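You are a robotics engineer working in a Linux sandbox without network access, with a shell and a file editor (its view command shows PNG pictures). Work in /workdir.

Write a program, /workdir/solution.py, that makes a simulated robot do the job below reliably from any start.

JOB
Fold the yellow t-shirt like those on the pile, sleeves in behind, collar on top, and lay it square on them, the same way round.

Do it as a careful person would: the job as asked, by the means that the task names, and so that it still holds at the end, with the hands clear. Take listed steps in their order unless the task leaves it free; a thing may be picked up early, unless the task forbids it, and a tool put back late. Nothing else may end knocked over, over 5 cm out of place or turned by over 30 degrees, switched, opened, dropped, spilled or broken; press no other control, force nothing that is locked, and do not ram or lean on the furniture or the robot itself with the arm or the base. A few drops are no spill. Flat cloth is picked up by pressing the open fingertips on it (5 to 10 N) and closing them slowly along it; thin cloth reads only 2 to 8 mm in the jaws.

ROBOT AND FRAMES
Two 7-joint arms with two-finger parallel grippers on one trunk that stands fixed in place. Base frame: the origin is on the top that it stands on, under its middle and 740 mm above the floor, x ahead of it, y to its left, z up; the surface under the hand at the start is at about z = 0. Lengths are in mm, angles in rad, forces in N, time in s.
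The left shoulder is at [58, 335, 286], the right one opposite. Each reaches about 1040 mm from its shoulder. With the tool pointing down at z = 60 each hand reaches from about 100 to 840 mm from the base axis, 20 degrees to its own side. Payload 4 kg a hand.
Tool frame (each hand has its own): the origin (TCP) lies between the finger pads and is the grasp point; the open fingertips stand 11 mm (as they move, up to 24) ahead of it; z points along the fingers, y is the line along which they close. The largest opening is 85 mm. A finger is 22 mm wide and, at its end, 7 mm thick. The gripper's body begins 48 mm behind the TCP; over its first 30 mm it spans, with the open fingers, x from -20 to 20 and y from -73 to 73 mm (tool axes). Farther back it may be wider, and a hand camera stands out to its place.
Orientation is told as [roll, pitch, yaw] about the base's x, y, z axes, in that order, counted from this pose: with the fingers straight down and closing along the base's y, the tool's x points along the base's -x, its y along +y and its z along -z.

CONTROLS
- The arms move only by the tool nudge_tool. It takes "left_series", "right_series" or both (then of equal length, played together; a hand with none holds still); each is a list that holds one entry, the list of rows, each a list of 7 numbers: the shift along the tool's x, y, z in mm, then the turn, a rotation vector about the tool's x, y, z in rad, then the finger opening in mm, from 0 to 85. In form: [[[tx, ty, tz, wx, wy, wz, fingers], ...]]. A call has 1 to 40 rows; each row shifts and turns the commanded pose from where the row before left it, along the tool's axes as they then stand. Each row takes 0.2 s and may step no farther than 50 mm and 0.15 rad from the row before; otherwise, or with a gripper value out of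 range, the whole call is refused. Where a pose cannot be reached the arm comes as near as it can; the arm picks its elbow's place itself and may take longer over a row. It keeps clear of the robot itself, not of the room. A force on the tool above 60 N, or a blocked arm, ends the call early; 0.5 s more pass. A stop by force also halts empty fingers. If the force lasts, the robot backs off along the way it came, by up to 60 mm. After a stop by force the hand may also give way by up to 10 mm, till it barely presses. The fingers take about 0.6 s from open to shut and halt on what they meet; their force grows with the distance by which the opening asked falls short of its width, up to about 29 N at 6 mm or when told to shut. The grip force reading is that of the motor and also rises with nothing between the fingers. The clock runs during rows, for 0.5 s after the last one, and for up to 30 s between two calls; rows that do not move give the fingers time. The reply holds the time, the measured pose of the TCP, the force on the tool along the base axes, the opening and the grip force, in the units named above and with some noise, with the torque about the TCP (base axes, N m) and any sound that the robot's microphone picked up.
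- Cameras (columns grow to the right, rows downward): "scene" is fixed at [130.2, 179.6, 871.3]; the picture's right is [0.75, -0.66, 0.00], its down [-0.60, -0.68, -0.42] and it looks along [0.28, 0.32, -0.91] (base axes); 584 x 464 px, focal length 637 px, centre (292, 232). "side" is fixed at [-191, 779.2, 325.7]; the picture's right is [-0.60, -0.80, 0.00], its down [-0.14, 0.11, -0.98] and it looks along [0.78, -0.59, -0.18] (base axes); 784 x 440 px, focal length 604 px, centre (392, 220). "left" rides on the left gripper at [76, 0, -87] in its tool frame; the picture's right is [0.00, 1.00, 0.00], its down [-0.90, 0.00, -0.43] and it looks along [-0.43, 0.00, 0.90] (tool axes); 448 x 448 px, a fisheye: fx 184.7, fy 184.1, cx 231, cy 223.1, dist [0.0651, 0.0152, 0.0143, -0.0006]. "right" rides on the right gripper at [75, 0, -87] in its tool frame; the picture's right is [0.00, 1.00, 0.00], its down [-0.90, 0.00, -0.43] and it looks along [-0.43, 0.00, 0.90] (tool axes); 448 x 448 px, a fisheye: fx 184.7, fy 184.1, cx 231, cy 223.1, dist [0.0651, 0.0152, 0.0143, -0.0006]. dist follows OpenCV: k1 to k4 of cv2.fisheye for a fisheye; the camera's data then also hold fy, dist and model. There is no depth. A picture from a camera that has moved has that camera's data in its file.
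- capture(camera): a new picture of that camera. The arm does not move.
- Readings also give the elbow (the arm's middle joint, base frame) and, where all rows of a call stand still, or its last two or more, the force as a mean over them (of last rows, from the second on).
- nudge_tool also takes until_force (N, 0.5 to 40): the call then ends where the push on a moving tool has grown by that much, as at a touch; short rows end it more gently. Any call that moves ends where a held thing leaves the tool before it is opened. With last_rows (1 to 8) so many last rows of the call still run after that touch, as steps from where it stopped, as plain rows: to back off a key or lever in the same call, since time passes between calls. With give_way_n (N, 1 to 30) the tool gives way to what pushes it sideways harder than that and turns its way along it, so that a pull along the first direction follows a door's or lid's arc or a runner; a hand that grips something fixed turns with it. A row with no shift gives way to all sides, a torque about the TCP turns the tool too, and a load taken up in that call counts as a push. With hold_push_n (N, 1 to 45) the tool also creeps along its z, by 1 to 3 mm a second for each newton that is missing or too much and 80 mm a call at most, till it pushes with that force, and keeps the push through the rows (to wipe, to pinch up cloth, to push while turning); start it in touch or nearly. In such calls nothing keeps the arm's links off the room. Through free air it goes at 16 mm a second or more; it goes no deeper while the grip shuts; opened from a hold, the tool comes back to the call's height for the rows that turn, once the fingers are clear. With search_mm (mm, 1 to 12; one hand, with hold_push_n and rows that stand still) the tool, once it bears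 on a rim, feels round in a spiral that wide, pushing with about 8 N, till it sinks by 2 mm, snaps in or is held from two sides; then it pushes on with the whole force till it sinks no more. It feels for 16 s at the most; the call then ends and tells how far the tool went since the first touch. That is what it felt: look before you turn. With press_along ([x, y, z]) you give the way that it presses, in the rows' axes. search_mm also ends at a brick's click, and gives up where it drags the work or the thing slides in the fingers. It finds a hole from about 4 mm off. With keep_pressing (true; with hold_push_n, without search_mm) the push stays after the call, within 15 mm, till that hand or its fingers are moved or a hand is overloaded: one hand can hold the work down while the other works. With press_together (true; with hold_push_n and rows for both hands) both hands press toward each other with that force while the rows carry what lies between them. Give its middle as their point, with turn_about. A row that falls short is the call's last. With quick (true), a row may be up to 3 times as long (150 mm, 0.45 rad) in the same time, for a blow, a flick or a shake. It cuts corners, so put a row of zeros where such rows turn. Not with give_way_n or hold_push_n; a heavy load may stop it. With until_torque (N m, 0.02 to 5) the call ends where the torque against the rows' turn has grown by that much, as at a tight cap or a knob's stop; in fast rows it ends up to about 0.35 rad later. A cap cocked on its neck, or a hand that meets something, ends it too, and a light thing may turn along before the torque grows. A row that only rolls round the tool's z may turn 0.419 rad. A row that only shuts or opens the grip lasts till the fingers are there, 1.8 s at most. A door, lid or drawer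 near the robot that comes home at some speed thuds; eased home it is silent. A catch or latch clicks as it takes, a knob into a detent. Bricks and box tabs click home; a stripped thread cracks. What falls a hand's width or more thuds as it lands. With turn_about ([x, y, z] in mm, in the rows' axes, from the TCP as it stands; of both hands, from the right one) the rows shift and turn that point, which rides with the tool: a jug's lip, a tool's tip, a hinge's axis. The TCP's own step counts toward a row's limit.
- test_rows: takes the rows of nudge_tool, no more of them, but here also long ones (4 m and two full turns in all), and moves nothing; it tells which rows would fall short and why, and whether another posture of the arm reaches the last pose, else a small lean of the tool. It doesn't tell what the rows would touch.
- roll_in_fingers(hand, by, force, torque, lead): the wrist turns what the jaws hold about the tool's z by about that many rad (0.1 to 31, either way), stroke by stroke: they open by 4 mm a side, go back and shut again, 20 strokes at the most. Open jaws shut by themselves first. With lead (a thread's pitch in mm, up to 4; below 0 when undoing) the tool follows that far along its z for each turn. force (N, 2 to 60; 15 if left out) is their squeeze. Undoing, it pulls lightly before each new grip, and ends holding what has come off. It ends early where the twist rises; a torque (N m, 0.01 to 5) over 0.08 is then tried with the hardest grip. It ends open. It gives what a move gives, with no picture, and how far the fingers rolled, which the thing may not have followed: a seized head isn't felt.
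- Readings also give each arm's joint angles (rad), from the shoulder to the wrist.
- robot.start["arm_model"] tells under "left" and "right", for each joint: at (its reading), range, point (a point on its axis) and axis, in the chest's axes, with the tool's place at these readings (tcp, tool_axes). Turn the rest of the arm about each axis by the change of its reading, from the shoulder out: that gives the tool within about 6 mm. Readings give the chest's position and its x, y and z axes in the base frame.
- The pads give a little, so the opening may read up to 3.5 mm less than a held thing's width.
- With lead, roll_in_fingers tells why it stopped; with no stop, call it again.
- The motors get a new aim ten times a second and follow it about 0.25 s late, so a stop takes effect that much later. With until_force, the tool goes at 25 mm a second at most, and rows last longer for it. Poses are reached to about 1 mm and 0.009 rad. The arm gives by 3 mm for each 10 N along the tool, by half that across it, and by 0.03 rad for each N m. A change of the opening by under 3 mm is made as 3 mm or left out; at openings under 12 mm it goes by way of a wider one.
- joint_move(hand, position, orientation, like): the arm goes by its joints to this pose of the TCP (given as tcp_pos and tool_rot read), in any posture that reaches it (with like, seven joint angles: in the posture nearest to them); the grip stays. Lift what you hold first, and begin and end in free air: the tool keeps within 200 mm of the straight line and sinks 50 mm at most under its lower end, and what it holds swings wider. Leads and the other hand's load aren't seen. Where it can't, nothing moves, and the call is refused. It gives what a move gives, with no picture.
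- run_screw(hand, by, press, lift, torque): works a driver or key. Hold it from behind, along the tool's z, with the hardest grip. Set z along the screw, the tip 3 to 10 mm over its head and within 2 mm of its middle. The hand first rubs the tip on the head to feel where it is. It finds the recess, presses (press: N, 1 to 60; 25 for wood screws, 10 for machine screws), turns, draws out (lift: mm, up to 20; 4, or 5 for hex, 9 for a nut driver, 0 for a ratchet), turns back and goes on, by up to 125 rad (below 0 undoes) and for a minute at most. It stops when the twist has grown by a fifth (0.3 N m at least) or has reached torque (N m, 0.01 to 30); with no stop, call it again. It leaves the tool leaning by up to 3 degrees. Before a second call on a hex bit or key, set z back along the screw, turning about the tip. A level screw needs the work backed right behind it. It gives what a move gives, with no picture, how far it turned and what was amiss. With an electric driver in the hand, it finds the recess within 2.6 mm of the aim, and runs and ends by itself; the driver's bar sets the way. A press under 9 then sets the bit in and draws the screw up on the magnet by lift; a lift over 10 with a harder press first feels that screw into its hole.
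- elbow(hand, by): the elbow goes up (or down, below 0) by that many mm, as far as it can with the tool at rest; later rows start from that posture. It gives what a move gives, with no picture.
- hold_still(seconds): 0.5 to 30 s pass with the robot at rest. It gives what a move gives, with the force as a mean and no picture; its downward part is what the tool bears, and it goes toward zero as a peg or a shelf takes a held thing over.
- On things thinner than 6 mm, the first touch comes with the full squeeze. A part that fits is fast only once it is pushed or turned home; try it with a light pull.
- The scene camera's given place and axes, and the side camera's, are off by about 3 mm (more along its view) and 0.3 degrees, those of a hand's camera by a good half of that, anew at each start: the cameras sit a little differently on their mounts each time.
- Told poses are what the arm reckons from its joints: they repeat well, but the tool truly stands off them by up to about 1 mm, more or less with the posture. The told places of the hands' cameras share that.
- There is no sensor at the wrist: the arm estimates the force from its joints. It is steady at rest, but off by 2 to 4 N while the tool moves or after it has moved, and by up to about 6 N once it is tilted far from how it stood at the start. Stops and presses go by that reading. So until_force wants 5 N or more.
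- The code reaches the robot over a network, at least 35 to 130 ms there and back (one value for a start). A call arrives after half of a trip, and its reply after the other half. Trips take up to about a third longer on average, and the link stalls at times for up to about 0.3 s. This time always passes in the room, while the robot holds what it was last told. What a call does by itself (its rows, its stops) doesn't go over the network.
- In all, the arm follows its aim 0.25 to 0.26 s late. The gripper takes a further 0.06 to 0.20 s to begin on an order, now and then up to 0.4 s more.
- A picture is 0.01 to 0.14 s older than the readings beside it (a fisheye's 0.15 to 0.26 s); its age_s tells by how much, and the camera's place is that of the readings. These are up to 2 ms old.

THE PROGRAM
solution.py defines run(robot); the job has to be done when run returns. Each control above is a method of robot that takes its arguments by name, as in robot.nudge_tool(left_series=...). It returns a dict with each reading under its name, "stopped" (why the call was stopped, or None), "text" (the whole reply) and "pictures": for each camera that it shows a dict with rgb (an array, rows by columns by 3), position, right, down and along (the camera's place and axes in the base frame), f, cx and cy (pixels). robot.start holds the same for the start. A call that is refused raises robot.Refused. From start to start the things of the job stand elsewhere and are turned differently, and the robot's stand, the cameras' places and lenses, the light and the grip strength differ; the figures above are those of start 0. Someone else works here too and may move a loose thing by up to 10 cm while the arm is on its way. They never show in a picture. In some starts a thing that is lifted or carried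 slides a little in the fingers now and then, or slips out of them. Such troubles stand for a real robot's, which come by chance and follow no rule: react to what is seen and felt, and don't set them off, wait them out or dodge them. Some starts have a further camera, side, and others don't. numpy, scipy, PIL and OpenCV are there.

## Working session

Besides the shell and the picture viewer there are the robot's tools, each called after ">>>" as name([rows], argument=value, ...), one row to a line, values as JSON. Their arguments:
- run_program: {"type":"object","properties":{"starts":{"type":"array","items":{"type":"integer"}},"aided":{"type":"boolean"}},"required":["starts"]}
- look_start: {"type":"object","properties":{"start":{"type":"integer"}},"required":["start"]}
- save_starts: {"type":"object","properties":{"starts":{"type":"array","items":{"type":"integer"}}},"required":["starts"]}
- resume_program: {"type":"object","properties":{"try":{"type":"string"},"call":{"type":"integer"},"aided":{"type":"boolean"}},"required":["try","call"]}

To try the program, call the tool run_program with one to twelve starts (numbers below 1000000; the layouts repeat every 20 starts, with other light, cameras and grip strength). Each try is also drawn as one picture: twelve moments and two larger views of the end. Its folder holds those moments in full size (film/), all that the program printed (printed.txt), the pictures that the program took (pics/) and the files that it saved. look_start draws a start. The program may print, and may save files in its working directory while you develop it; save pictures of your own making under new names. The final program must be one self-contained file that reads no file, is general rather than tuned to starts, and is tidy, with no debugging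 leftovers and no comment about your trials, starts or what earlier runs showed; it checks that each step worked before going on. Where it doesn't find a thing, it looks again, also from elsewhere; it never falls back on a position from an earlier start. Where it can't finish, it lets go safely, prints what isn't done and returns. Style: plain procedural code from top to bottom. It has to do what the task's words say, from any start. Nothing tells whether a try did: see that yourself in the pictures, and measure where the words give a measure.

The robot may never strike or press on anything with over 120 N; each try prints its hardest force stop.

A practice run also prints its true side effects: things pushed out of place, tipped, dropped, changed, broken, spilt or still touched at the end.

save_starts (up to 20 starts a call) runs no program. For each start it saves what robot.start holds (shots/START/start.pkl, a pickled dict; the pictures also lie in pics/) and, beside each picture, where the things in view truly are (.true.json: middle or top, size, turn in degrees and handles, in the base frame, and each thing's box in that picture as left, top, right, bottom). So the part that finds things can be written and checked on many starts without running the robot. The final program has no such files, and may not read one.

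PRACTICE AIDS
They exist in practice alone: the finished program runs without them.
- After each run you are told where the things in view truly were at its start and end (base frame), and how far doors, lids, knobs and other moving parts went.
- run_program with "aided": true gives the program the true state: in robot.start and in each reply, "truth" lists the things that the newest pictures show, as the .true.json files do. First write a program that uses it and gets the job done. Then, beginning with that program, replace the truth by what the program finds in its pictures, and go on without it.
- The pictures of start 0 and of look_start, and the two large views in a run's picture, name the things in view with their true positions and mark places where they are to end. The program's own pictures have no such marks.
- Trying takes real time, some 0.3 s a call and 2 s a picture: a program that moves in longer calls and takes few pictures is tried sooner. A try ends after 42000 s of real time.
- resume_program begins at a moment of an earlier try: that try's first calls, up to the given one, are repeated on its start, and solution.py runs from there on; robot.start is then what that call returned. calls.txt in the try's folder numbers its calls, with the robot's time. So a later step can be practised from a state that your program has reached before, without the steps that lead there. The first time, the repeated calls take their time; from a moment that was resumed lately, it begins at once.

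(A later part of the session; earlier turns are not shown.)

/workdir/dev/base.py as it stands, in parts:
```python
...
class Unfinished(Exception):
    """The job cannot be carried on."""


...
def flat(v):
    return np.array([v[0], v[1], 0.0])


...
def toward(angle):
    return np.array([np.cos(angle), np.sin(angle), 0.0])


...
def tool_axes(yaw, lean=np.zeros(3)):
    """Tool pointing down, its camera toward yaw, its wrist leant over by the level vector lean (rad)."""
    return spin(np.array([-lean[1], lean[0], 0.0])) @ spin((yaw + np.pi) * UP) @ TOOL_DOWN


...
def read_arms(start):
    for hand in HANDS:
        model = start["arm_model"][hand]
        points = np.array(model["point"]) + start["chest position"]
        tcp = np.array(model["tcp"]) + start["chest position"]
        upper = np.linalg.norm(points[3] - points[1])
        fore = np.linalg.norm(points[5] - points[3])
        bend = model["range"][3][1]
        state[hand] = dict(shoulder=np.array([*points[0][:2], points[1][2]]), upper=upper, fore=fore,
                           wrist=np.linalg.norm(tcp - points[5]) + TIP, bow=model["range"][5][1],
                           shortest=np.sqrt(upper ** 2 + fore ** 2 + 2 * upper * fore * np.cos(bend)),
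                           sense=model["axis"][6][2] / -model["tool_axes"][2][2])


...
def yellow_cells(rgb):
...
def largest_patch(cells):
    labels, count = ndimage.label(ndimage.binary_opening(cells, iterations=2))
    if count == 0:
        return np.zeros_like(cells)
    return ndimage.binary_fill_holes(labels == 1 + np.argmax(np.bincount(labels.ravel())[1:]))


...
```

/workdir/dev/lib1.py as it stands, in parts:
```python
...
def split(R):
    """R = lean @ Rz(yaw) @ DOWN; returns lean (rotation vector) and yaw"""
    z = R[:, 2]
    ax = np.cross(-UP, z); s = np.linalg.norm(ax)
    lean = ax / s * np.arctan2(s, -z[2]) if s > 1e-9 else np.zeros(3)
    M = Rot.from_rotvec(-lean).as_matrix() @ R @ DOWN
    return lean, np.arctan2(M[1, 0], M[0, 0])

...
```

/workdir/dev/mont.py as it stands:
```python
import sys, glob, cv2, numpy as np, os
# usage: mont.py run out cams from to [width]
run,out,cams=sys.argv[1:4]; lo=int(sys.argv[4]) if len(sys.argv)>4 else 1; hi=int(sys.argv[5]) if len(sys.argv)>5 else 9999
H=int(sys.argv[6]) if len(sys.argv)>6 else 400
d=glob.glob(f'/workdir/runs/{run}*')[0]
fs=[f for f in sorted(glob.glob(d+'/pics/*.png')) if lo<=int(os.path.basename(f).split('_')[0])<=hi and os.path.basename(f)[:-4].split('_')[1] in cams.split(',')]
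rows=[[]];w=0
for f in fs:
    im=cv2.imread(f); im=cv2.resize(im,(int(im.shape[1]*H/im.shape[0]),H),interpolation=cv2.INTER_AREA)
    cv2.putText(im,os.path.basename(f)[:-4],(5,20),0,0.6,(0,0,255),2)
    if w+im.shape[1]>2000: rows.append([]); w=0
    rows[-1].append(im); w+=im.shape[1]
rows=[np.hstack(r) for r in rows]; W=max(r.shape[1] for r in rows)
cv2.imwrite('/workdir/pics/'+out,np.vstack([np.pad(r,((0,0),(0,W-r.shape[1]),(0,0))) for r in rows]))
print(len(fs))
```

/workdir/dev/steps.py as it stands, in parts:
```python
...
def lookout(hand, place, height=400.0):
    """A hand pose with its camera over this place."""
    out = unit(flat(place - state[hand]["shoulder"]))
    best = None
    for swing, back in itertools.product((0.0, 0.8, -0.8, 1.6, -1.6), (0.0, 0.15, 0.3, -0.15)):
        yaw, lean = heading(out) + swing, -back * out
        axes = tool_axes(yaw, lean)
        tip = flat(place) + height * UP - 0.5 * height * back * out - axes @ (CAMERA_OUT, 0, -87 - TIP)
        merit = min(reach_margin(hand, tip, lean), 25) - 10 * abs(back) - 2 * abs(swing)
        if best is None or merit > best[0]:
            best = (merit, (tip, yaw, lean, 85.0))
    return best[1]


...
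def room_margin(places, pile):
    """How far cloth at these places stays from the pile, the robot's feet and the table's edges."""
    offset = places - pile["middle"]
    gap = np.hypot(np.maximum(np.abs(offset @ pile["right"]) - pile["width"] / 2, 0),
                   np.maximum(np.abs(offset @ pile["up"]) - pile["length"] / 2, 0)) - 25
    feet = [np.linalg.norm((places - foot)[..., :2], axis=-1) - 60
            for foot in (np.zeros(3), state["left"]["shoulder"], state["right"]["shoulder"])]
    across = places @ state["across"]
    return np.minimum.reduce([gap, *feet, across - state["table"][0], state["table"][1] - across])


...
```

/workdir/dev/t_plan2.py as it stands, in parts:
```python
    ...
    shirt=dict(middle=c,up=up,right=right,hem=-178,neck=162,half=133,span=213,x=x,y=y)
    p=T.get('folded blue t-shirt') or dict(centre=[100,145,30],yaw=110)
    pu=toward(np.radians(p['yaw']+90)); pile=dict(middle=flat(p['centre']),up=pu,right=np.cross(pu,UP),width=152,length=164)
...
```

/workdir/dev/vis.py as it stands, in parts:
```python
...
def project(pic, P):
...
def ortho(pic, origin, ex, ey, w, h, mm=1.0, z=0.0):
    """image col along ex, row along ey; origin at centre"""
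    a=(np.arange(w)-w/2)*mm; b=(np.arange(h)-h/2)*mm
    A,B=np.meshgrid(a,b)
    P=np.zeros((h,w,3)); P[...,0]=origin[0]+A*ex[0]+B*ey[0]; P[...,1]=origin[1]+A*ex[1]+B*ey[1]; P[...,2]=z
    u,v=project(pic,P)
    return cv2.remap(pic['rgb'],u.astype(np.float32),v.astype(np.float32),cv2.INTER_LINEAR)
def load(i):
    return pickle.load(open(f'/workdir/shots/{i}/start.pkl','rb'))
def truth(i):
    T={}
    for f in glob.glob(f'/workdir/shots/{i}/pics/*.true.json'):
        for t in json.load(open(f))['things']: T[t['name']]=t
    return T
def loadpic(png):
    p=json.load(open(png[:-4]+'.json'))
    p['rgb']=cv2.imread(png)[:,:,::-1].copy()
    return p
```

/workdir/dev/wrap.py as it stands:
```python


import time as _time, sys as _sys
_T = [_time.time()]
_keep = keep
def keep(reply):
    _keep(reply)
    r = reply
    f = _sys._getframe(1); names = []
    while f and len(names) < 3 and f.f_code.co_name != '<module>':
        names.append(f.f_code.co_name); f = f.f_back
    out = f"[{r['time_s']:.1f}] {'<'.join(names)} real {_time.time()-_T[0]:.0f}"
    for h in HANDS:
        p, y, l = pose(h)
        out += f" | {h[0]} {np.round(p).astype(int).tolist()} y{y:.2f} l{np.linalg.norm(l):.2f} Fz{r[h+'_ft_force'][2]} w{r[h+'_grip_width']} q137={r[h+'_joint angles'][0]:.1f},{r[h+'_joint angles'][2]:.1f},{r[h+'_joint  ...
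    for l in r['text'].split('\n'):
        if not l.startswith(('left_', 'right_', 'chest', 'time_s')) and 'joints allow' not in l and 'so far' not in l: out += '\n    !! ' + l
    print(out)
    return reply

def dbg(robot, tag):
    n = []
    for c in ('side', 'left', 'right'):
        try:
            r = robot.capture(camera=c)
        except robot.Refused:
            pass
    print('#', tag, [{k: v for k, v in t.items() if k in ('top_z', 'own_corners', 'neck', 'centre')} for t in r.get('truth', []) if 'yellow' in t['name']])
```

View /workdir/pics/lay.png

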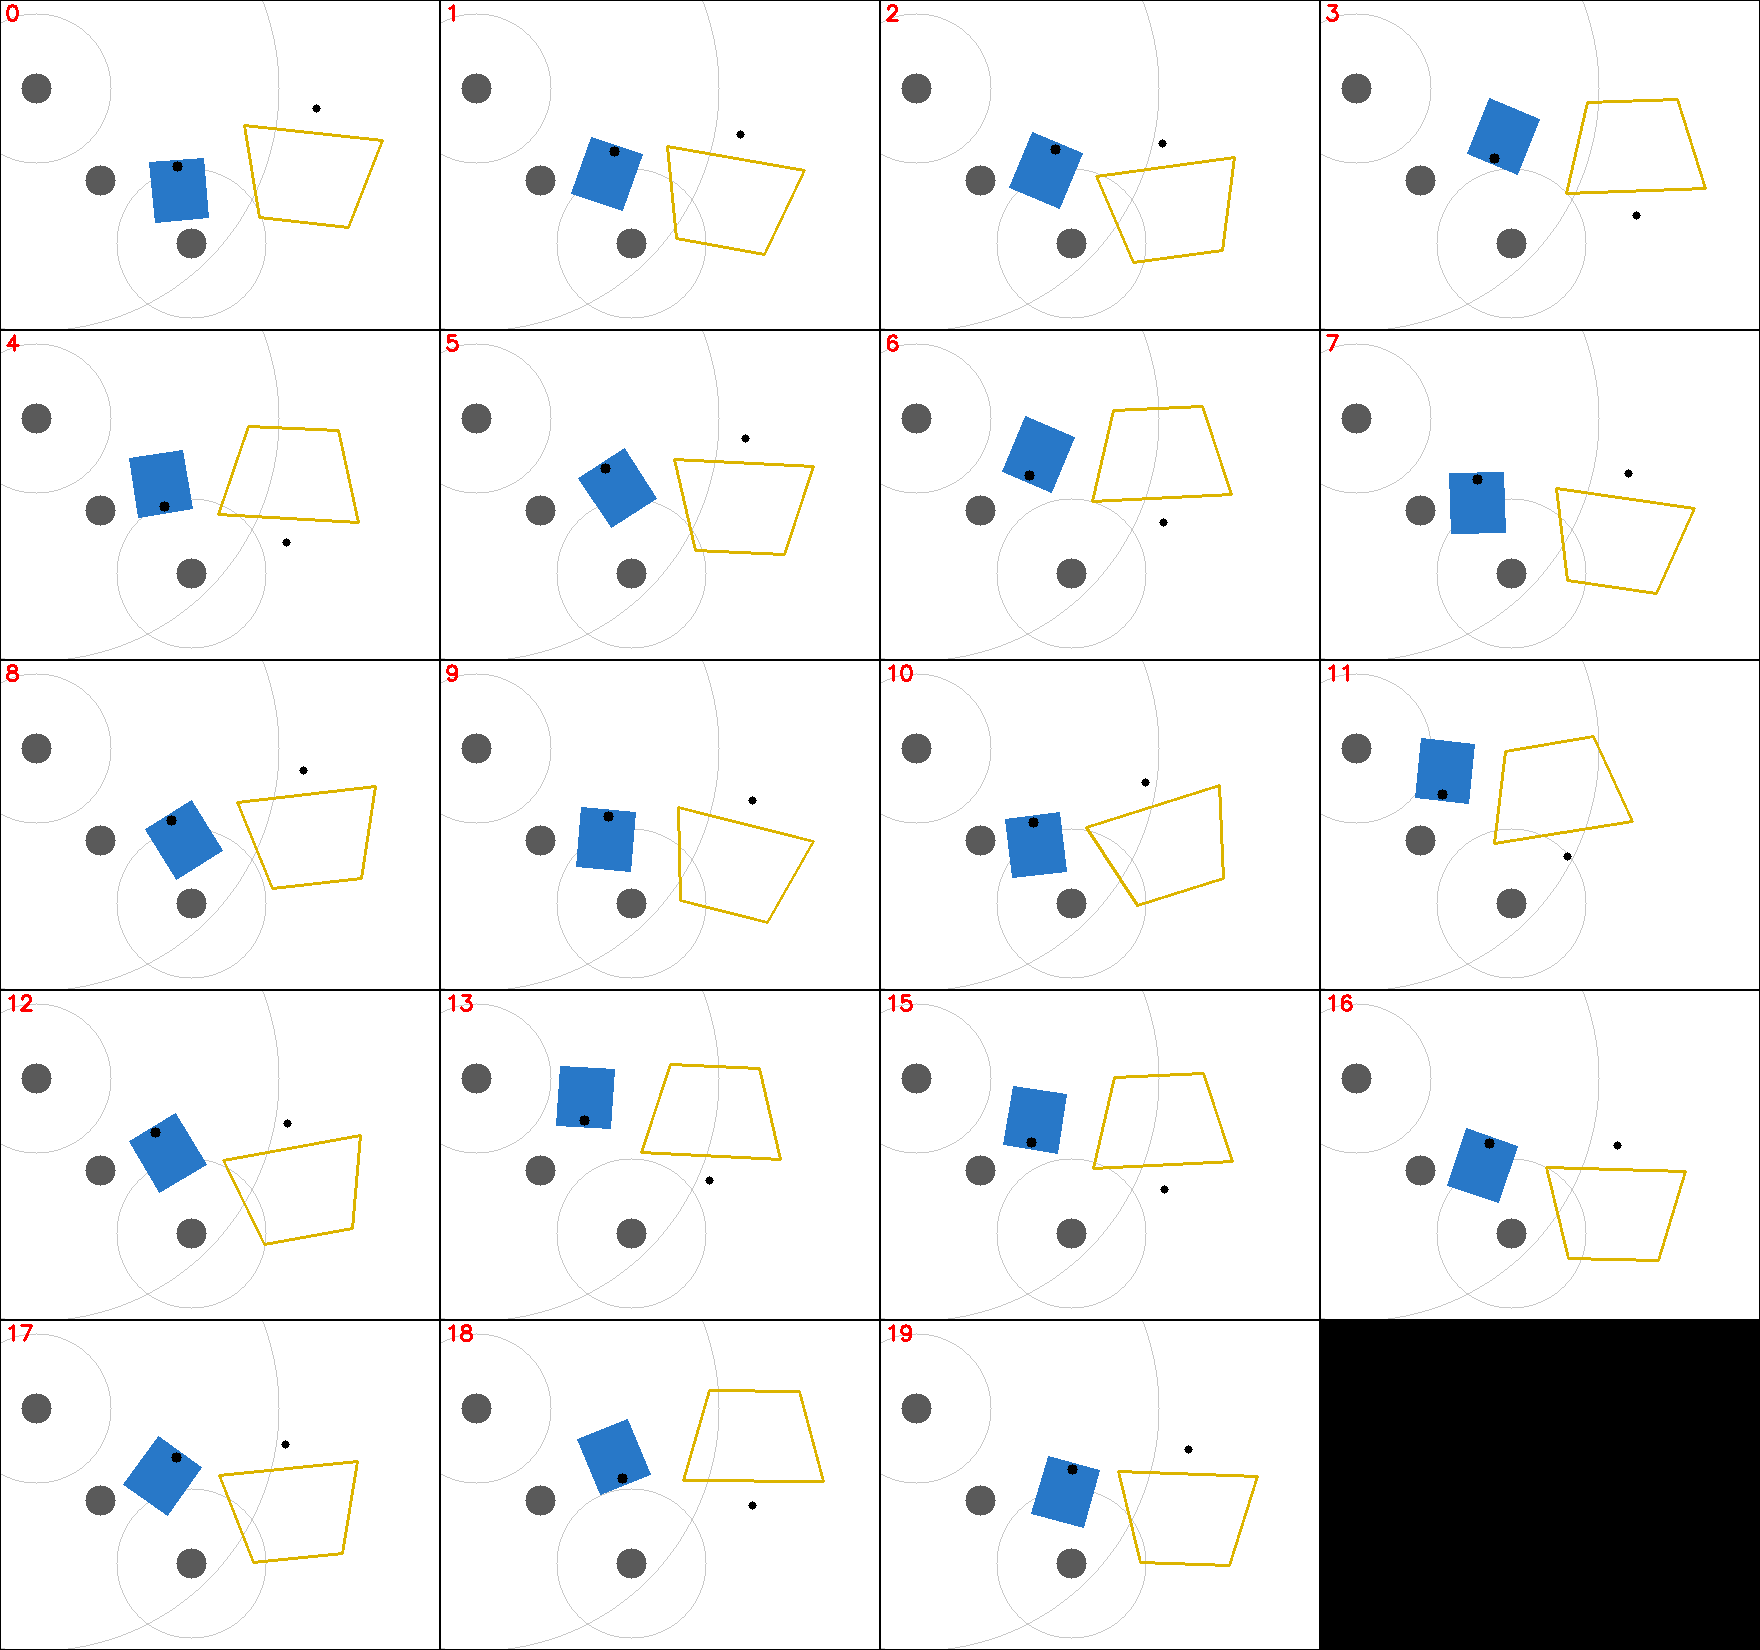

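>>> look_start(start=14)

```text
time_s: 0.0
left_tcp_pos: [543.5, 11.6, 304.4]
left_tool_rot: [0.0, 0.0, 0.002]
left_ft_force: [0.0, 0.0, 0.0]
left_wrist_torque: [0.0, 0.0, 0.0]
left_grip_width: 85.2
left_grip_force: 0.0
left_joint angles: [0.478, 0.695, -0.246, 0.881, 0.157, 1.58, 2.473]
left_elbow: [300.8, 211.8, 610.0]
right_tcp_pos: [492.7, -568.6, 266.7]
right_tool_rot: [0.0, 0.0, 0.002]
right_ft_force: [0.0, 0.0, 0.0]
right_wrist_torque: [0.0, 0.0, 0.0]
right_grip_width: 85.2
right_grip_force: 0.0
right_joint angles: [-0.113, 0.517, 0.649, 1.389, -0.311, 1.34, -2.37]
right_elbow: [268.9, -360.1, 650.0]
chest position: [-0.1, 0.1, 285.7]
chest axes: [[1.0, 0.0004, 0.0], [-0.0004, 1.0, 0.0], [0.0, 0.0, 1.0]]
pictures: runs/009_start14/pics/000_scene.png, runs/009_start14/pics/000_right.png, runs/009_start14/pics/000_left.png, runs/009_start14/pics/000_side.png
```

```bash
cd /workdir; python3 dev/mont.py 009_start14 m.png scene,side,left,right 0 0 460; cat shots/14/pics/*.true.json | cut -c1-900
```

```text
4
{"time_s": 0.0, "things": [{"name": "yellow t-shirt", "centre": [303.0, -176.0, 2.0], "corners": [[371.0, 40.0, 4.0], [109.0, -58.0, 3.0], [354.0, -397.0, 3.0], [529.0, -178.0, 2.0]], "top_z": 9.0, "own_corners": [[529.0, -178.0, 2.0], [371.0, 40.0, 4.0], [109.0, -58.0, 3.0], [354.0, -397.0, 3.0]], "lies_open": 1.0, "neck": [172.0, -270.0, 2.0], "box": [42, -14, 248, 184]}]}{"time_s": 0.0, "things": [{"name": "yellow t-shirt", "centre": [303.0, -176.0, 2.0], "corners": [[371.0, 40.0, 4.0], [109.0, -58.0, 3.0], [354.0, -397.0, 3.0], [529.0, -178.0, 2.0]], "top_z": 9.0, "own_corners": [[529.0, -178.0, 2.0], [371.0, 40.0, 4.0], [109.0, -58.0, 3.0], [354.0, -397.0, 3.0]], "lies_open": 1.0, "neck": [172.0, -270.0, 2.0], "box": [294, -10, 469, 207]}]}{"time_s": 0.0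, "things": [{"name": "yellow t-shirt", "centre": [303.0, -176.0, 2.0], "corners": [[371.0, 40.0, 4.0], [109.0, -58.0, 3.0], [354.0
```

View /workdir/pics/m.png

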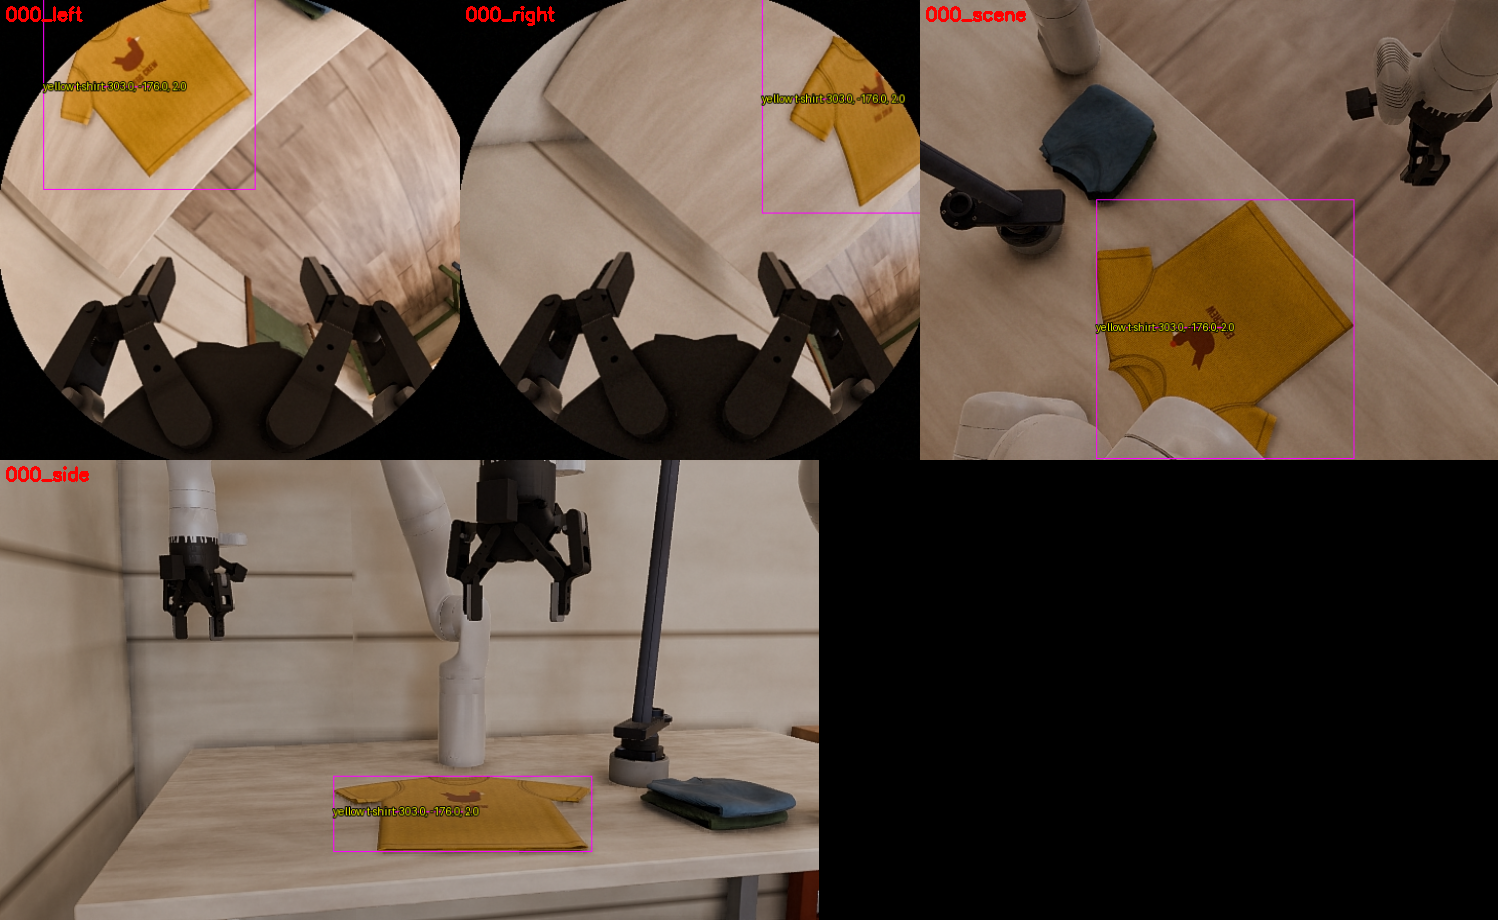

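```bash
cd /workdir; cat > dev/t_sph.py <<'E'
import sys; sys.path.insert(0,'/workdir/dev')
import numpy as np, cv2, json
from vis import loadpic, project
import base as b
S=[(0,0,20,14),(0,35,70,24),(0,-35,70,24),(0,0,115,40),(0,0,170,40),(0,0,230,40),(0,0,285,42),(0,0,333,48),(80,0,112,22),(48,25,170,22),(48,-25,170,22),(-42,0,127,18)]
POST=[(0,0,20,46),(-15,0,70,42),(-65,0,90,35)]+[(-65,0,z,16) for z in (150,250,350,450)]+[(60,s*330,z,46) for s in(1,-1) for z in (50,150,286)]
ims=[]
for run,n in (('008_start3',93),('008_start3',52),('008_start17',90)):
    p=loadpic(f'/workdir/runs/{run}/pics/{n:03d}_side.png'); K=2
    im=cv2.resize(p['rgb'][:,:,::-1],None,fx=K,fy=K)
    def circ(c,r,col):
        u,v=project(p,c); d=(np.array(c)-p['position'])@np.array(p['along']); cv2.circle(im,(int(u*K),int(v*K)),int(r*p['f']/d*K),col,1)
    for k,h in ((1,'left'),(2,'right')):
        c=json.load(open(f'/workdir/runs/{run}/pics/{n+k:03d}_{h}.json'))
        R,D,A=(np.array(c[x]) for x in('right','down','along'))
        y=R; z=0.9023*A-0.4311*D; x=np.cross(y,z); tip=np.array(c['position'])-76*x+111*z
        for sx,sy,sh,r in S: circ(tip+sx*x+sy*y-sh*z,r,(0,0,255))
    for x,y,z,r in POST: circ((x,y,z),r,(255,0,0))
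    ims.append(im[:760,500:1500] if run=='008_start3' else im[:760,300:1300])
cv2.imwrite('/workdir/pics/m.png',np.hstack(ims[:2])); 
E
python3 dev/t_sph.py; python3 dev/mont.py 008_start3 m2.png left,right 94 103 330
```

```text
6
```

View /workdir/pics/m.png

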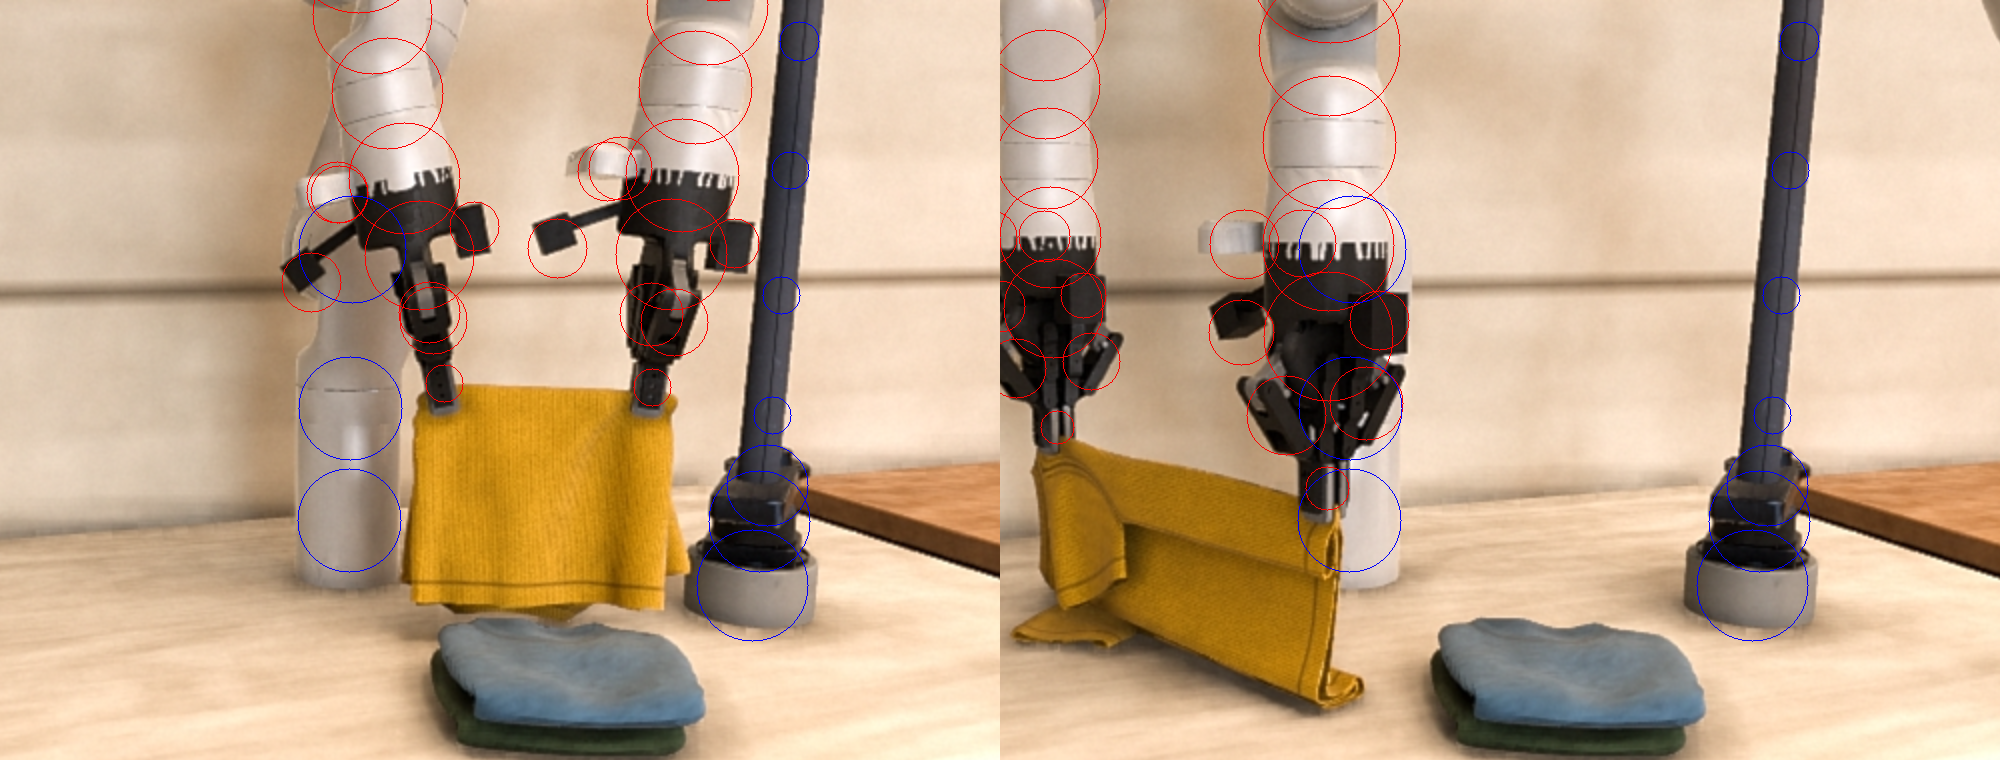

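View /workdir/pics/m2.png

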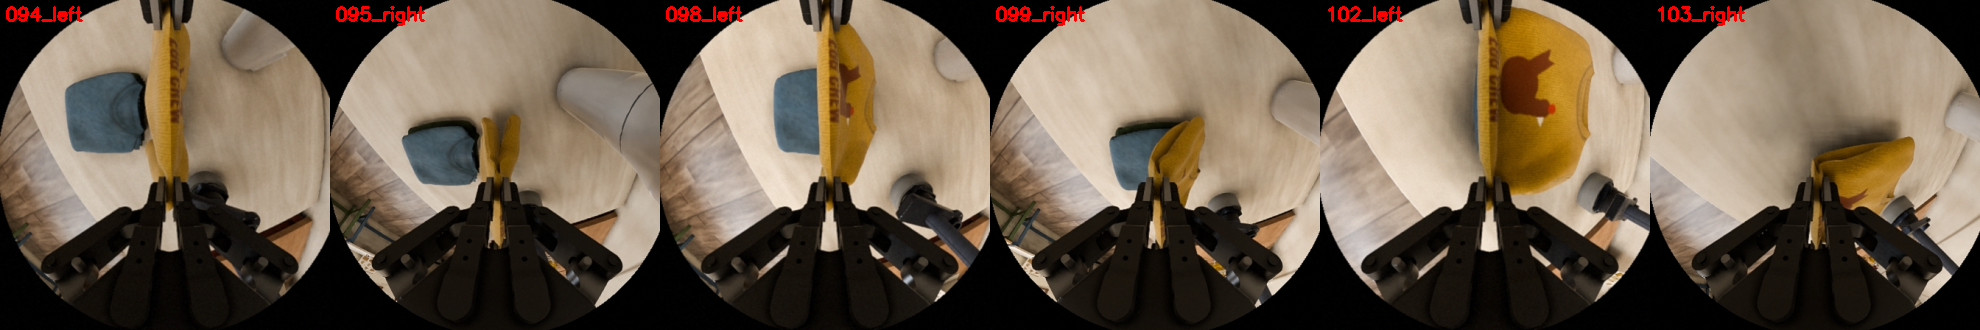

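```bash
cd /workdir; cat > dev/final.py <<'E'
import sys, glob, json, os, re, cv2, numpy as np
sys.path.insert(0,'/workdir/dev')
from vis import loadpic, truth, ortho
import base as b
# usage: final.py out run... : last overhead picture of each run in the true pile's frame
def pile_of(n):
    T=truth(n%20); p=T.get('folded blue t-shirt')
    if p is None: return np.array([101,147,0.]), np.radians(127), None
    return b.flat(p['centre']), np.radians(p['yaw']+90), T.get('folded green t-shirt')
ims=[]
for run in sys.argv[2:]:
    n=int(run.split('start')[1]); c,a,g=pile_of(n); up=b.toward(a); r=np.cross(up,b.UP)
    best=None
    for f in sorted(glob.glob(f'/workdir/runs/{run}/pics/*_[lr]*.png'))[-4:]:
        p=loadpic(f); d=np.linalg.norm(b.flat(p['position'])-c)
        if p['position'][2]>250 and (best is None or d<=best[0]+5): best=(d,p)
    p=best[1]; K=0.55; N=480
    rgb=ortho(p,c,r,-up,N,N,K,z=50); m=b.largest_patch(b.yellow_cells(cv2.GaussianBlur(rgb.astype(np.float32),(0,0),1.2)))
    im=np.clip(rgb[:,:,::-1]*(200/max(np.percentile(rgb[...,0][m],70),1) if m.any() else 1),0,255).astype(np.uint8).copy()
    px=lambda x,y:(int(N/2+x/K),int(N/2-y/K))
    cv2.rectangle(im,px(-81.5,89),px(81.5,-89),(255,0,0),1)
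    txt=''
    if m.any():
        yy,xx=np.nonzero(m); x=(xx-N/2)*K; y=(N/2-yy)*K
        rect=cv2.minAreaRect(np.c_[x,y].astype(np.float32)); ang=(rect[2]+45)%90-45
        txt='L%+.0f R%+.0f T%+.0f B%+.0f  %.0fx%.0f f%.2f a%.0f'%(-x.min()-81.5,x.max()-81.5,y.max()-89,-y.min()-89,np.ptp(x),np.ptp(y),m.sum()*K*K/np.ptp(x)/np.ptp(y),ang)
    print(run,txt)
    cv2.putText(im,run,(5,18),0,0.6,(0,0,255),2); cv2.putText(im,txt,(5,472),0,0.6,(0,0,255),2); ims.append(im)
while len(ims)%4 and len(ims)>4: ims.append(ims[0]*0)
cv2.imwrite('/workdir/pics/'+sys.argv[1],np.vstack([np.hstack(ims[i:i+4]) for i in range(0,len(ims),4)]))
E
python3 dev/final.py f.png 008_start{1,3,6,10,15,17}; python3 - <<'E'
import sys; sys.path.insert(0,'/workdir/dev')
from vis import *
import numpy as np
print(truth(1)['folded blue t-shirt'],truth(1)['folded green t-shirt'])
for i in range(20):
    T=truth(i); p,g=T.get('folded blue t-shirt'),T.get('folded green t-shirt')
    if p and g:
        a=np.radians(p['yaw']+90); d=np.array(g['centre'])-p['centre']; print(i,round(d[0]*np.cos(a)+d[1]*np.sin(a)),round(d[0]*np.sin(a)-d[1]*np.cos(a)),g['yaw']-p['yaw'],p.get('size'),end=' | ')
E
```

```text
008_start1 L+21 R+26 T-0 B+8  210x185 f0.83 a4
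008_start3 L+25 R+17 T-5 B+18  205x190 f0.88 a1
008_start6 L+17 R+21 T-10 B+15  201x183 f0.88 a1
008_start10 L+21 R+30 T+0 B+5  214x183 f0.85 a0
008_start15 L+19 R+17 T-4 B+7  199x182 f0.87 a0
008_start17 L+24 R+10 T+1 B+9  197x188 f0.83 a6
{'name': 'folded blue t-shirt', 'centre': [155.0, 129.0, 30.0], 'size': [163.0, 178.0, 20.0], 'yaw': -116.0, 'tilt': 0, 'foot_top_z': [20.0, 40.0], 'box': [1, 22, 75, 134]} {'name': 'folded green t-shirt', 'centre': [168.0, 133.0, 10.0], 'size': [163.0, 178.0, 20.0], 'yaw': -119.0, 'tilt': 0, 'foot_top_z': [-2.0, 22.0], 'box': [14, 44, 75, 135]}
0 9 1 -3.0 [163.0, 178.0, 20.0] | 1 10 -9 -3.0 [163.0, 178.0, 20.0] | 2 10 -8 -2.0 [163.0, 178.0, 20.0] | 3 9 1 -3.0 [163.0, 178.0, 20.0] | 4 11 -8 -3.0 [163.0, 178.0, 20.0] | 5 6 -5 -3.0 [163.0, 178.0, 20.0] | 6 9 1 -2.0 [163.0, 178.0, 20.0] | 7 8 -2 -2.0 [163.0, 178.0, 20.0] | 8 7 -4 -2.0 [163.0, 178.0, 20.0] | 9 10 -6 -3.0 [163.0, 178.0, 20.0] | 10 9 2 -2.0 [163.0, 178.0, 20.0] | 11 9 2 -3.0 [163.0, 178.0, 20.0] | 12 7 -3 -3.0 [163.0, 178.0, 20.0] | 13 8 0 -2.0 [163.0, 178.0, 20.0] | 15 8 4 -3.0 [163.0, 178.0, 20.0] | 16 10 -9 -3.0 [163.0, 178.0, 20.0] | 17 5 -4 -3.0 [163.0, 178.0, 20.0] | 18 10 -9 -3.0 [163.0, 178.0, 20.0] | 19 11 -9 -3.0 [163.0, 178.0, 20.0] | 
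```

View /workdir/pics/f.png

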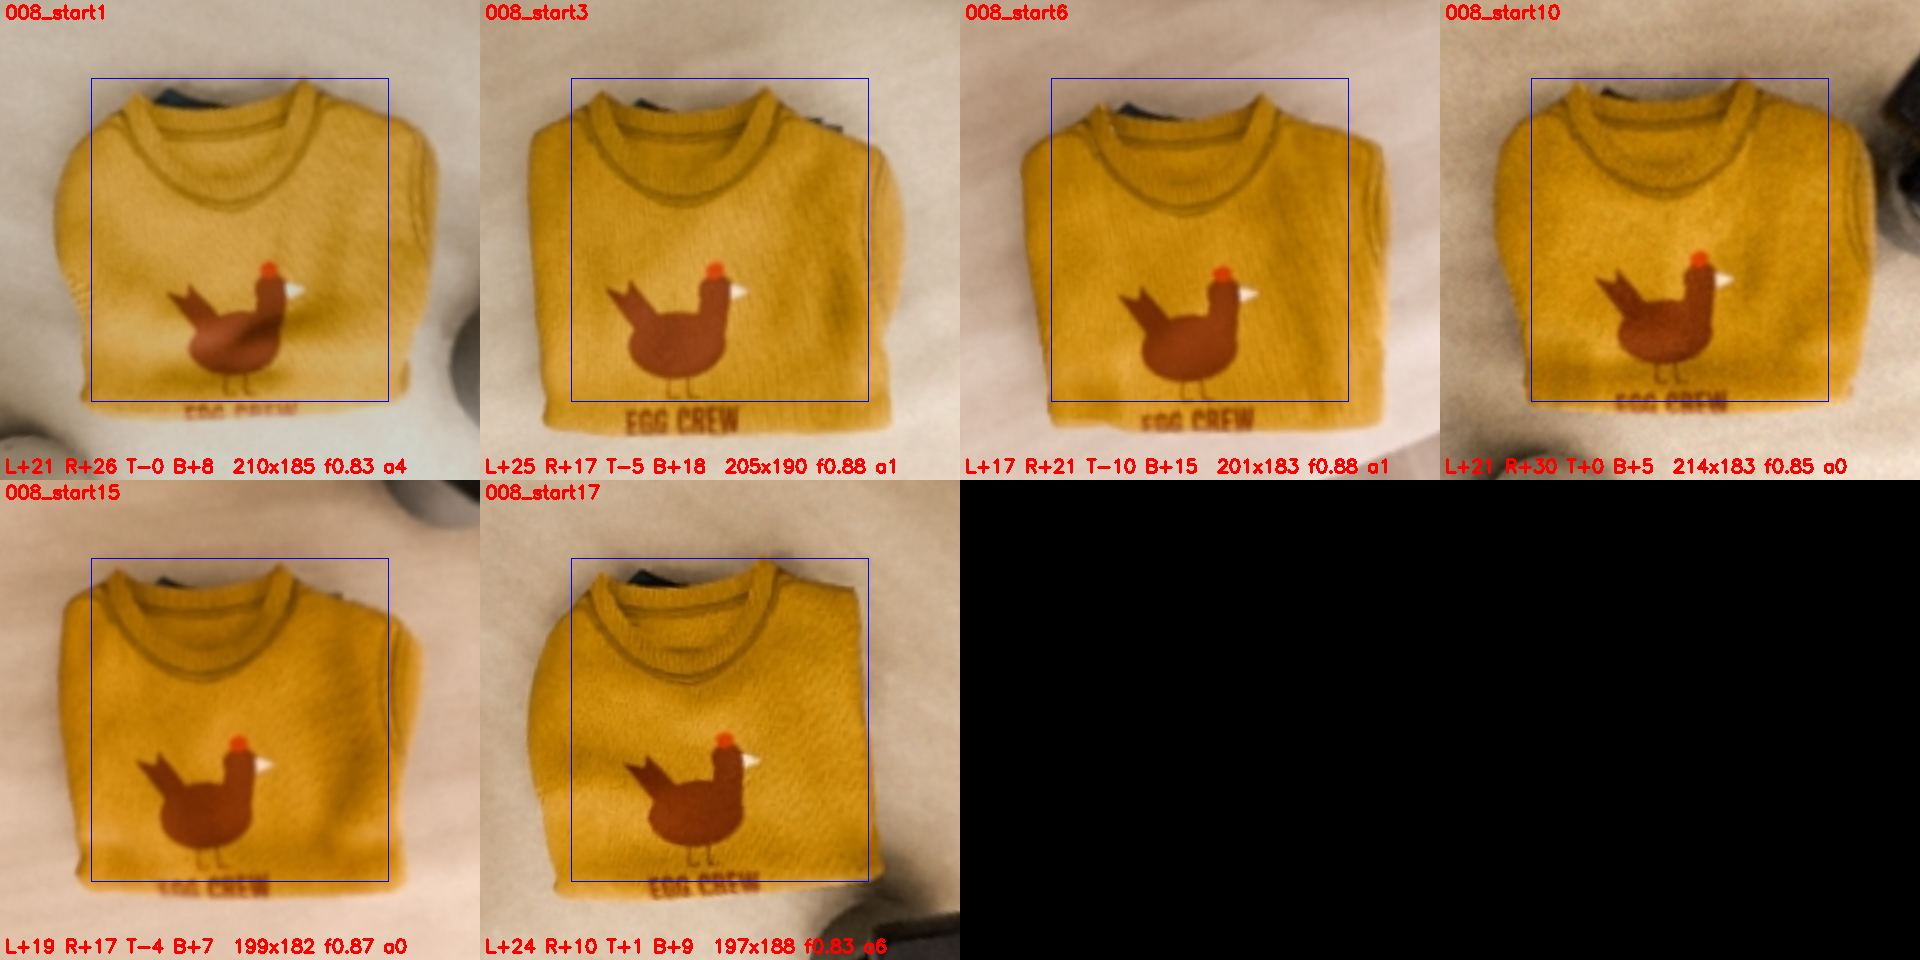

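```bash
cd /workdir; mkdir -p dev/old; cp dev/base.py dev/steps.py dev/wrap.py dev/old/; cat > dev/main.py <<'E'
"""Folds the spread yellow t-shirt with both hands and lays it on the pile.

Each side is pinched along its fold line, lifted and drawn outward, so that the sleeve goes under.
The strip is then pinched across its middle, hung from both hands and draped onto the pile.
A hand's pose is the place of its shut fingertips, the yaw of its camera and the lean of its wrist.
"""
import itertools

import cv2
import numpy as np
from scipy import ndimage
from scipy.optimize import least_squares
from scipy.spatial import ConvexHull, cKDTree
from scipy.spatial.transform import Rotation

HANDS = ("left", "right")
UP = np.array([0.0, 0.0, 1.0])
UPRIGHT = np.zeros(3)
TOOL_DOWN = np.diag([-1.0, 1.0, -1.0])
TIP = 24.0                               # the shut fingertips stand this far ahead of the TCP
CAMERA = np.array([76.0, 0.0, -111.0])   # the hand camera, from the fingertips in tool axes

# Balls (x, y, z, radius) that fill a hand, from its fingertips in tool axes, and the trunk's post.
HAND_BALLS = np.array([(0, 0, -20, 14), (0, 35, -70, 24), (0, -35, -70, 24), (0, 0, -115, 38), (0, 0, -170, 40),
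                       (0, 0, -230, 40), (0, 0, -285, 42), (0, 0, -333, 48), (82, 0, -122, 18),
                       (55, 25, -172, 20), (55, -25, -172, 20), (-42, 0, -127, 17)], float)
POST_BALLS = np.array([(0, 0, 15, 55), (0, 0, 75, 42), *((-50, 0, z, 30) for z in range(90, 700, 30))], float)
LINK_RADIUS = 47.0

CLOTH_TOP = 6.0     # height of the cloth on the table
FLARE = 12.0        # the strip widens by this much while it hangs
UNROLL = 7.0        # a side fold rolls outward by this much while the other side is laid down
HELD = 1.2          # the jaws read more than this with cloth between them

state = {}          # the newest reading, the arms' measures and the lie of the work


class Unfinished(Exception):
    """The job cannot be carried on."""


# ---------------------------------------------------------------- geometry

def wrap(angle):
    return (angle + np.pi) % (2 * np.pi) - np.pi


def unit(v):
    return np.asarray(v, float) / np.linalg.norm(v)


def flat(v):
    return np.array([v[0], v[1], 0.0])


def heading(v):
    return np.arctan2(v[1], v[0])


def toward(angle):
    return np.array([np.cos(angle), np.sin(angle), 0.0])


def turned(v, angle):
    return Rotation.from_rotvec(np.multiply.outer(angle, UP)).apply(v)


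def tool_axes(yaw, lean=UPRIGHT):
    """Tool pointing down, its camera toward yaw, its wrist leant over by the level vector lean (rad)."""
    turn = Rotation.from_rotvec(np.multiply.outer(yaw + np.pi, UP))
    return (Rotation.from_rotvec(np.cross(UP, lean)) * turn).as_matrix() @ TOOL_DOWN


def yaw_and_lean(axes):
    back = -axes[:, 2]
    side = np.hypot(back[0], back[1])
    lean = flat(back) / max(side, 1e-9) * np.arctan2(side, back[2])
    upright = tool_axes(0.0, lean).T @ axes
    return -np.arctan2(upright[1, 0], upright[0, 0]), lean


# ---------------------------------------------------------------- the arms

def read_arms(start):
    for hand in HANDS:
        model = start["arm_model"][hand]
        points = np.array(model["point"]) + start["chest position"]
        tcp = np.array(model["tcp"]) + start["chest position"]
        upper = np.linalg.norm(points[3] - points[1])
        fore = np.linalg.norm(points[5] - points[3])
        bend = model["range"][3][1]
        state[hand] = dict(shoulder=np.array([*points[0][:2], points[1][2]]), upper=upper, fore=fore,
                           wrist=np.linalg.norm(tcp - points[5]) + TIP, bow=model["range"][5][1],
                           shortest=np.sqrt(upper ** 2 + fore ** 2 + 2 * upper * fore * np.cos(bend)),
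                           sense=model["axis"][6][2] / -model["tool_axes"][2][2])


def wrist_and_elbow(hand, tip, lean):
    """Where these joints stand with the elbow up; takes arrays of poses too."""
    arm = state[hand]
    angle = np.linalg.norm(lean, axis=-1, keepdims=True)
    wrist = tip + arm["wrist"] * (lean * np.sinc(angle / np.pi) + UP * np.cos(angle))
    length = np.linalg.norm(wrist - arm["shoulder"], axis=-1, keepdims=True)
    along = (wrist - arm["shoulder"]) / length
    rise = UP - along * along[..., 2:]
    rise = rise / np.linalg.norm(rise, axis=-1, keepdims=True)
    cos = np.clip((arm["upper"] ** 2 + length ** 2 - arm["fore"] ** 2) / (2 * arm["upper"] * length), -1, 1)
    return wrist, arm["shoulder"] + arm["upper"] * (cos * along + np.sqrt(1 - cos ** 2) * rise)


def reach_margin(hand, tip, lean=UPRIGHT):
    """By how many mm the arm is inside its reach there."""
    arm = state[hand]
    wrist, elbow = wrist_and_elbow(hand, tip, lean)
    length = np.linalg.norm(wrist - arm["shoulder"], axis=-1)
    bow = np.arccos(np.clip(np.sum((wrist - elbow) * (tip - wrist), -1) / arm["fore"] / arm["wrist"], -1, 1))
    return np.minimum.reduce([length - arm["shortest"], arm["upper"] + arm["fore"] - length,
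                              200 * (arm["bow"] - bow)])


def twist_of(hand, tip, yaw, lean):
    """The last joint's turn from the middle of its range, where the camera points away from the arm's foot."""
    return wrap(yaw - heading(wrist_and_elbow(hand, tip, lean)[0] - state[hand]["shoulder"]))


def arm_balls(hand, tips, yaws, leans):
    """For a row of poses, the balls that fill the hand, the arm's links and its column."""
    shoulder = state[hand]["shoulder"]
    wrists, elbows = wrist_and_elbow(hand, tips, leans)
    shares = np.linspace(0, 1, 8)[:, None, None]
    parts = [(tips + np.einsum("kij,bj->bki", tool_axes(yaws, leans), HAND_BALLS[:, :3]), HAND_BALLS[:, 3]),
             (np.vstack([shoulder + shares * (elbows - shoulder), elbows + shares * (wrists - elbows)]), LINK_RADIUS),
             (flat(shoulder) + shares * shoulder[2] * UP + 0 * tips, LINK_RADIUS)]
    return [np.dstack([places, np.ones(places.shape[:2]) * np.reshape(radii, (-1, 1))]) for places, radii in parts]


def crowding(balls, others, gap):
    """For each pose, by how much the two sets of balls come nearer than that gap."""
    apart = np.linalg.norm(balls[:, None, :, :3] - others[None, :, :, :3], axis=-1)
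    lack = np.maximum(gap + balls[:, None, :, 3] + others[None, :, :, 3] - apart, 0)
    return np.sqrt(np.sum(lack ** 2, axis=(0, 1)))


# ---------------------------------------------------------------- moving

def keep(reply):
    state["reading"] = reply
    return reply


def pose(hand):
    reading = state["reading"]
    axes = Rotation.from_euler("xyz", reading[hand + "_tool_rot"]).as_matrix() @ TOOL_DOWN
    return (np.array(reading[hand + "_tcp_pos"]) + TIP * axes[:, 2], *yaw_and_lean(axes))


def rows_for(hand, steps):
    tip, yaw, lean = pose(hand)
    axes = tool_axes(yaw, lean)
    tcp = tip - TIP * axes[:, 2]
    rows = []
    for tip, yaw, lean, opening in steps:
        next_axes = tool_axes(yaw, lean)
        next_tcp = tip - TIP * next_axes[:, 2]
        turn = Rotation.from_matrix(axes.T @ next_axes).as_rotvec()
        rows.append([float(n) for n in (*axes.T @ (next_tcp - tcp), *turn, opening)])
        tcp, axes = next_tcp, next_axes
    return rows


def move(robot, paths, opening, step=40.0):
    """Takes the hands together through their lists of poses and tells whether they arrived."""
    steps = {hand: [] for hand in paths}
    last = {hand: pose(hand) for hand in paths}
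    twist = {hand: state["reading"][hand + "_joint angles"][6] * state[hand]["sense"] for hand in paths}
    for goals in zip(*paths.values()):
        legs, count = {}, 1
        for hand, (tip, yaw, lean) in zip(paths, goals):
            tip0, yaw0, lean0 = last[hand]
            turn = wrap(yaw - yaw0)
            swing = wrap(twist_of(hand, tip, yaw, lean) - twist_of(hand, *last[hand]) - turn)
            if opening > 0 and abs(twist[hand] + turn + swing) > np.pi:
                turn -= 2 * np.pi * np.sign(twist[hand] + turn + swing)
            twist[hand] += turn + swing
            legs[hand] = (tip - tip0, turn, lean - lean0)
            count = max(count, int(np.ceil(max(np.linalg.norm(tip - tip0) / step,
                                               (abs(turn) + np.linalg.norm(lean - lean0)) / 0.135))))
        for hand, (shift, turn, tilt) in legs.items():
            tip0, yaw0, lean0 = last[hand]
            steps[hand] += [(tip0 + shift * f, yaw0 + turn * f, lean0 + tilt * f, opening)
                            for f in np.arange(1, count + 1) / count]
            last[hand] = steps[hand][-1][:3]
    for first in range(0, len(steps[hand]), 36):
        batch = {hand: steps[hand][first:first + 36] for hand in paths}
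        reply = keep(robot.nudge_tool(**{hand + "_series": [rows_for(hand, batch[hand])] for hand in paths}))
        if reply["stopped"] or any(np.linalg.norm(pose(hand)[0] - batch[hand][-1][0]) > 7 for hand in paths):
            return False
    return True


def settle(robot, hand):
    """Brings a strayed elbow back over the line from the shoulder to the wrist."""
    reading = state["reading"]
    joints = reading[hand + "_joint angles"]
    if abs(joints[2]) < 0.6:
        return
    tip, yaw, lean = pose(hand)
    sense = state[hand]["sense"]
    bearing = heading(wrist_and_elbow(hand, tip, lean)[0] - state[hand]["shoulder"])
    like = [sense * bearing, 0.3, 0.0, joints[3], 0.0, joints[5], sense * twist_of(hand, tip, yaw, lean)]
    try:
        keep(robot.joint_move(hand=hand, position=list(reading[hand + "_tcp_pos"]),
                              orientation=list(reading[hand + "_tool_rot"]), like=[float(q) for q in like]))
    except robot.Refused:
        pass


def park(robot, hand):
    """Takes the hand up and out of the other hand's way."""
    place = flat(state[hand]["shoulder"]) + 400 * state["along"] + 200 * UP
    if np.linalg.norm(pose(hand)[0] - place) > 10:
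        move(robot, {hand: [(place, heading(state["along"]), UPRIGHT)]}, 85)
        settle(robot, hand)


# ---------------------------------------------------------------- seeing

def picture_from(robot, camera):
    return robot.capture(camera=camera)["pictures"][camera]


def pixel_of(picture, points):
    offset = points - np.asarray(picture["position"])
    x, y, z = (offset @ np.asarray(picture[axis]) for axis in ("right", "down", "along"))
    if picture.get("model") == "fisheye":
        radius = np.maximum(np.hypot(x, y), 1e-6)
        angle = np.arctan2(radius, z)
        scale = angle * (1 + sum(k * angle ** (2 * i + 2) for i, k in enumerate(picture["dist"]))) / radius
        seen = angle < 1.1
    else:
        scale, seen = 1 / np.maximum(z, 1), z > 1
    column = picture["cx"] + picture["f"] * x * scale
    row = picture["cy"] + picture.get("fy", picture["f"]) * y * scale
    return np.where(seen, column, -9).astype(np.float32), np.where(seen, row, -9).astype(np.float32)


def top_view(picture, centre, height, half, mm):
    """The picture laid onto a level square at that height: its colours and the place under each cell."""
    ticks = np.arange(-half, half + mm / 2, mm)
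    xs, ys = np.meshgrid(centre[0] + ticks, centre[1] + ticks)
    places = np.dstack([xs, ys, np.full_like(xs, height)])
    rgb = cv2.remap(np.ascontiguousarray(picture["rgb"]), *pixel_of(picture, places), cv2.INTER_LINEAR)
    return cv2.GaussianBlur(rgb.astype(np.float32), (0, 0), 0.8), places * (1, 1, 0)


def warmth(rgb):
    return (rgb[..., 0] - rgb[..., 2]) / (np.maximum(rgb[..., 0], rgb[..., 2]) + 5)


def yellow_cells(rgb):
    tint = warmth(rgb)
    lit = (rgb[..., 0] > 30) & (rgb[..., 1] > 0.5 * rgb[..., 0])
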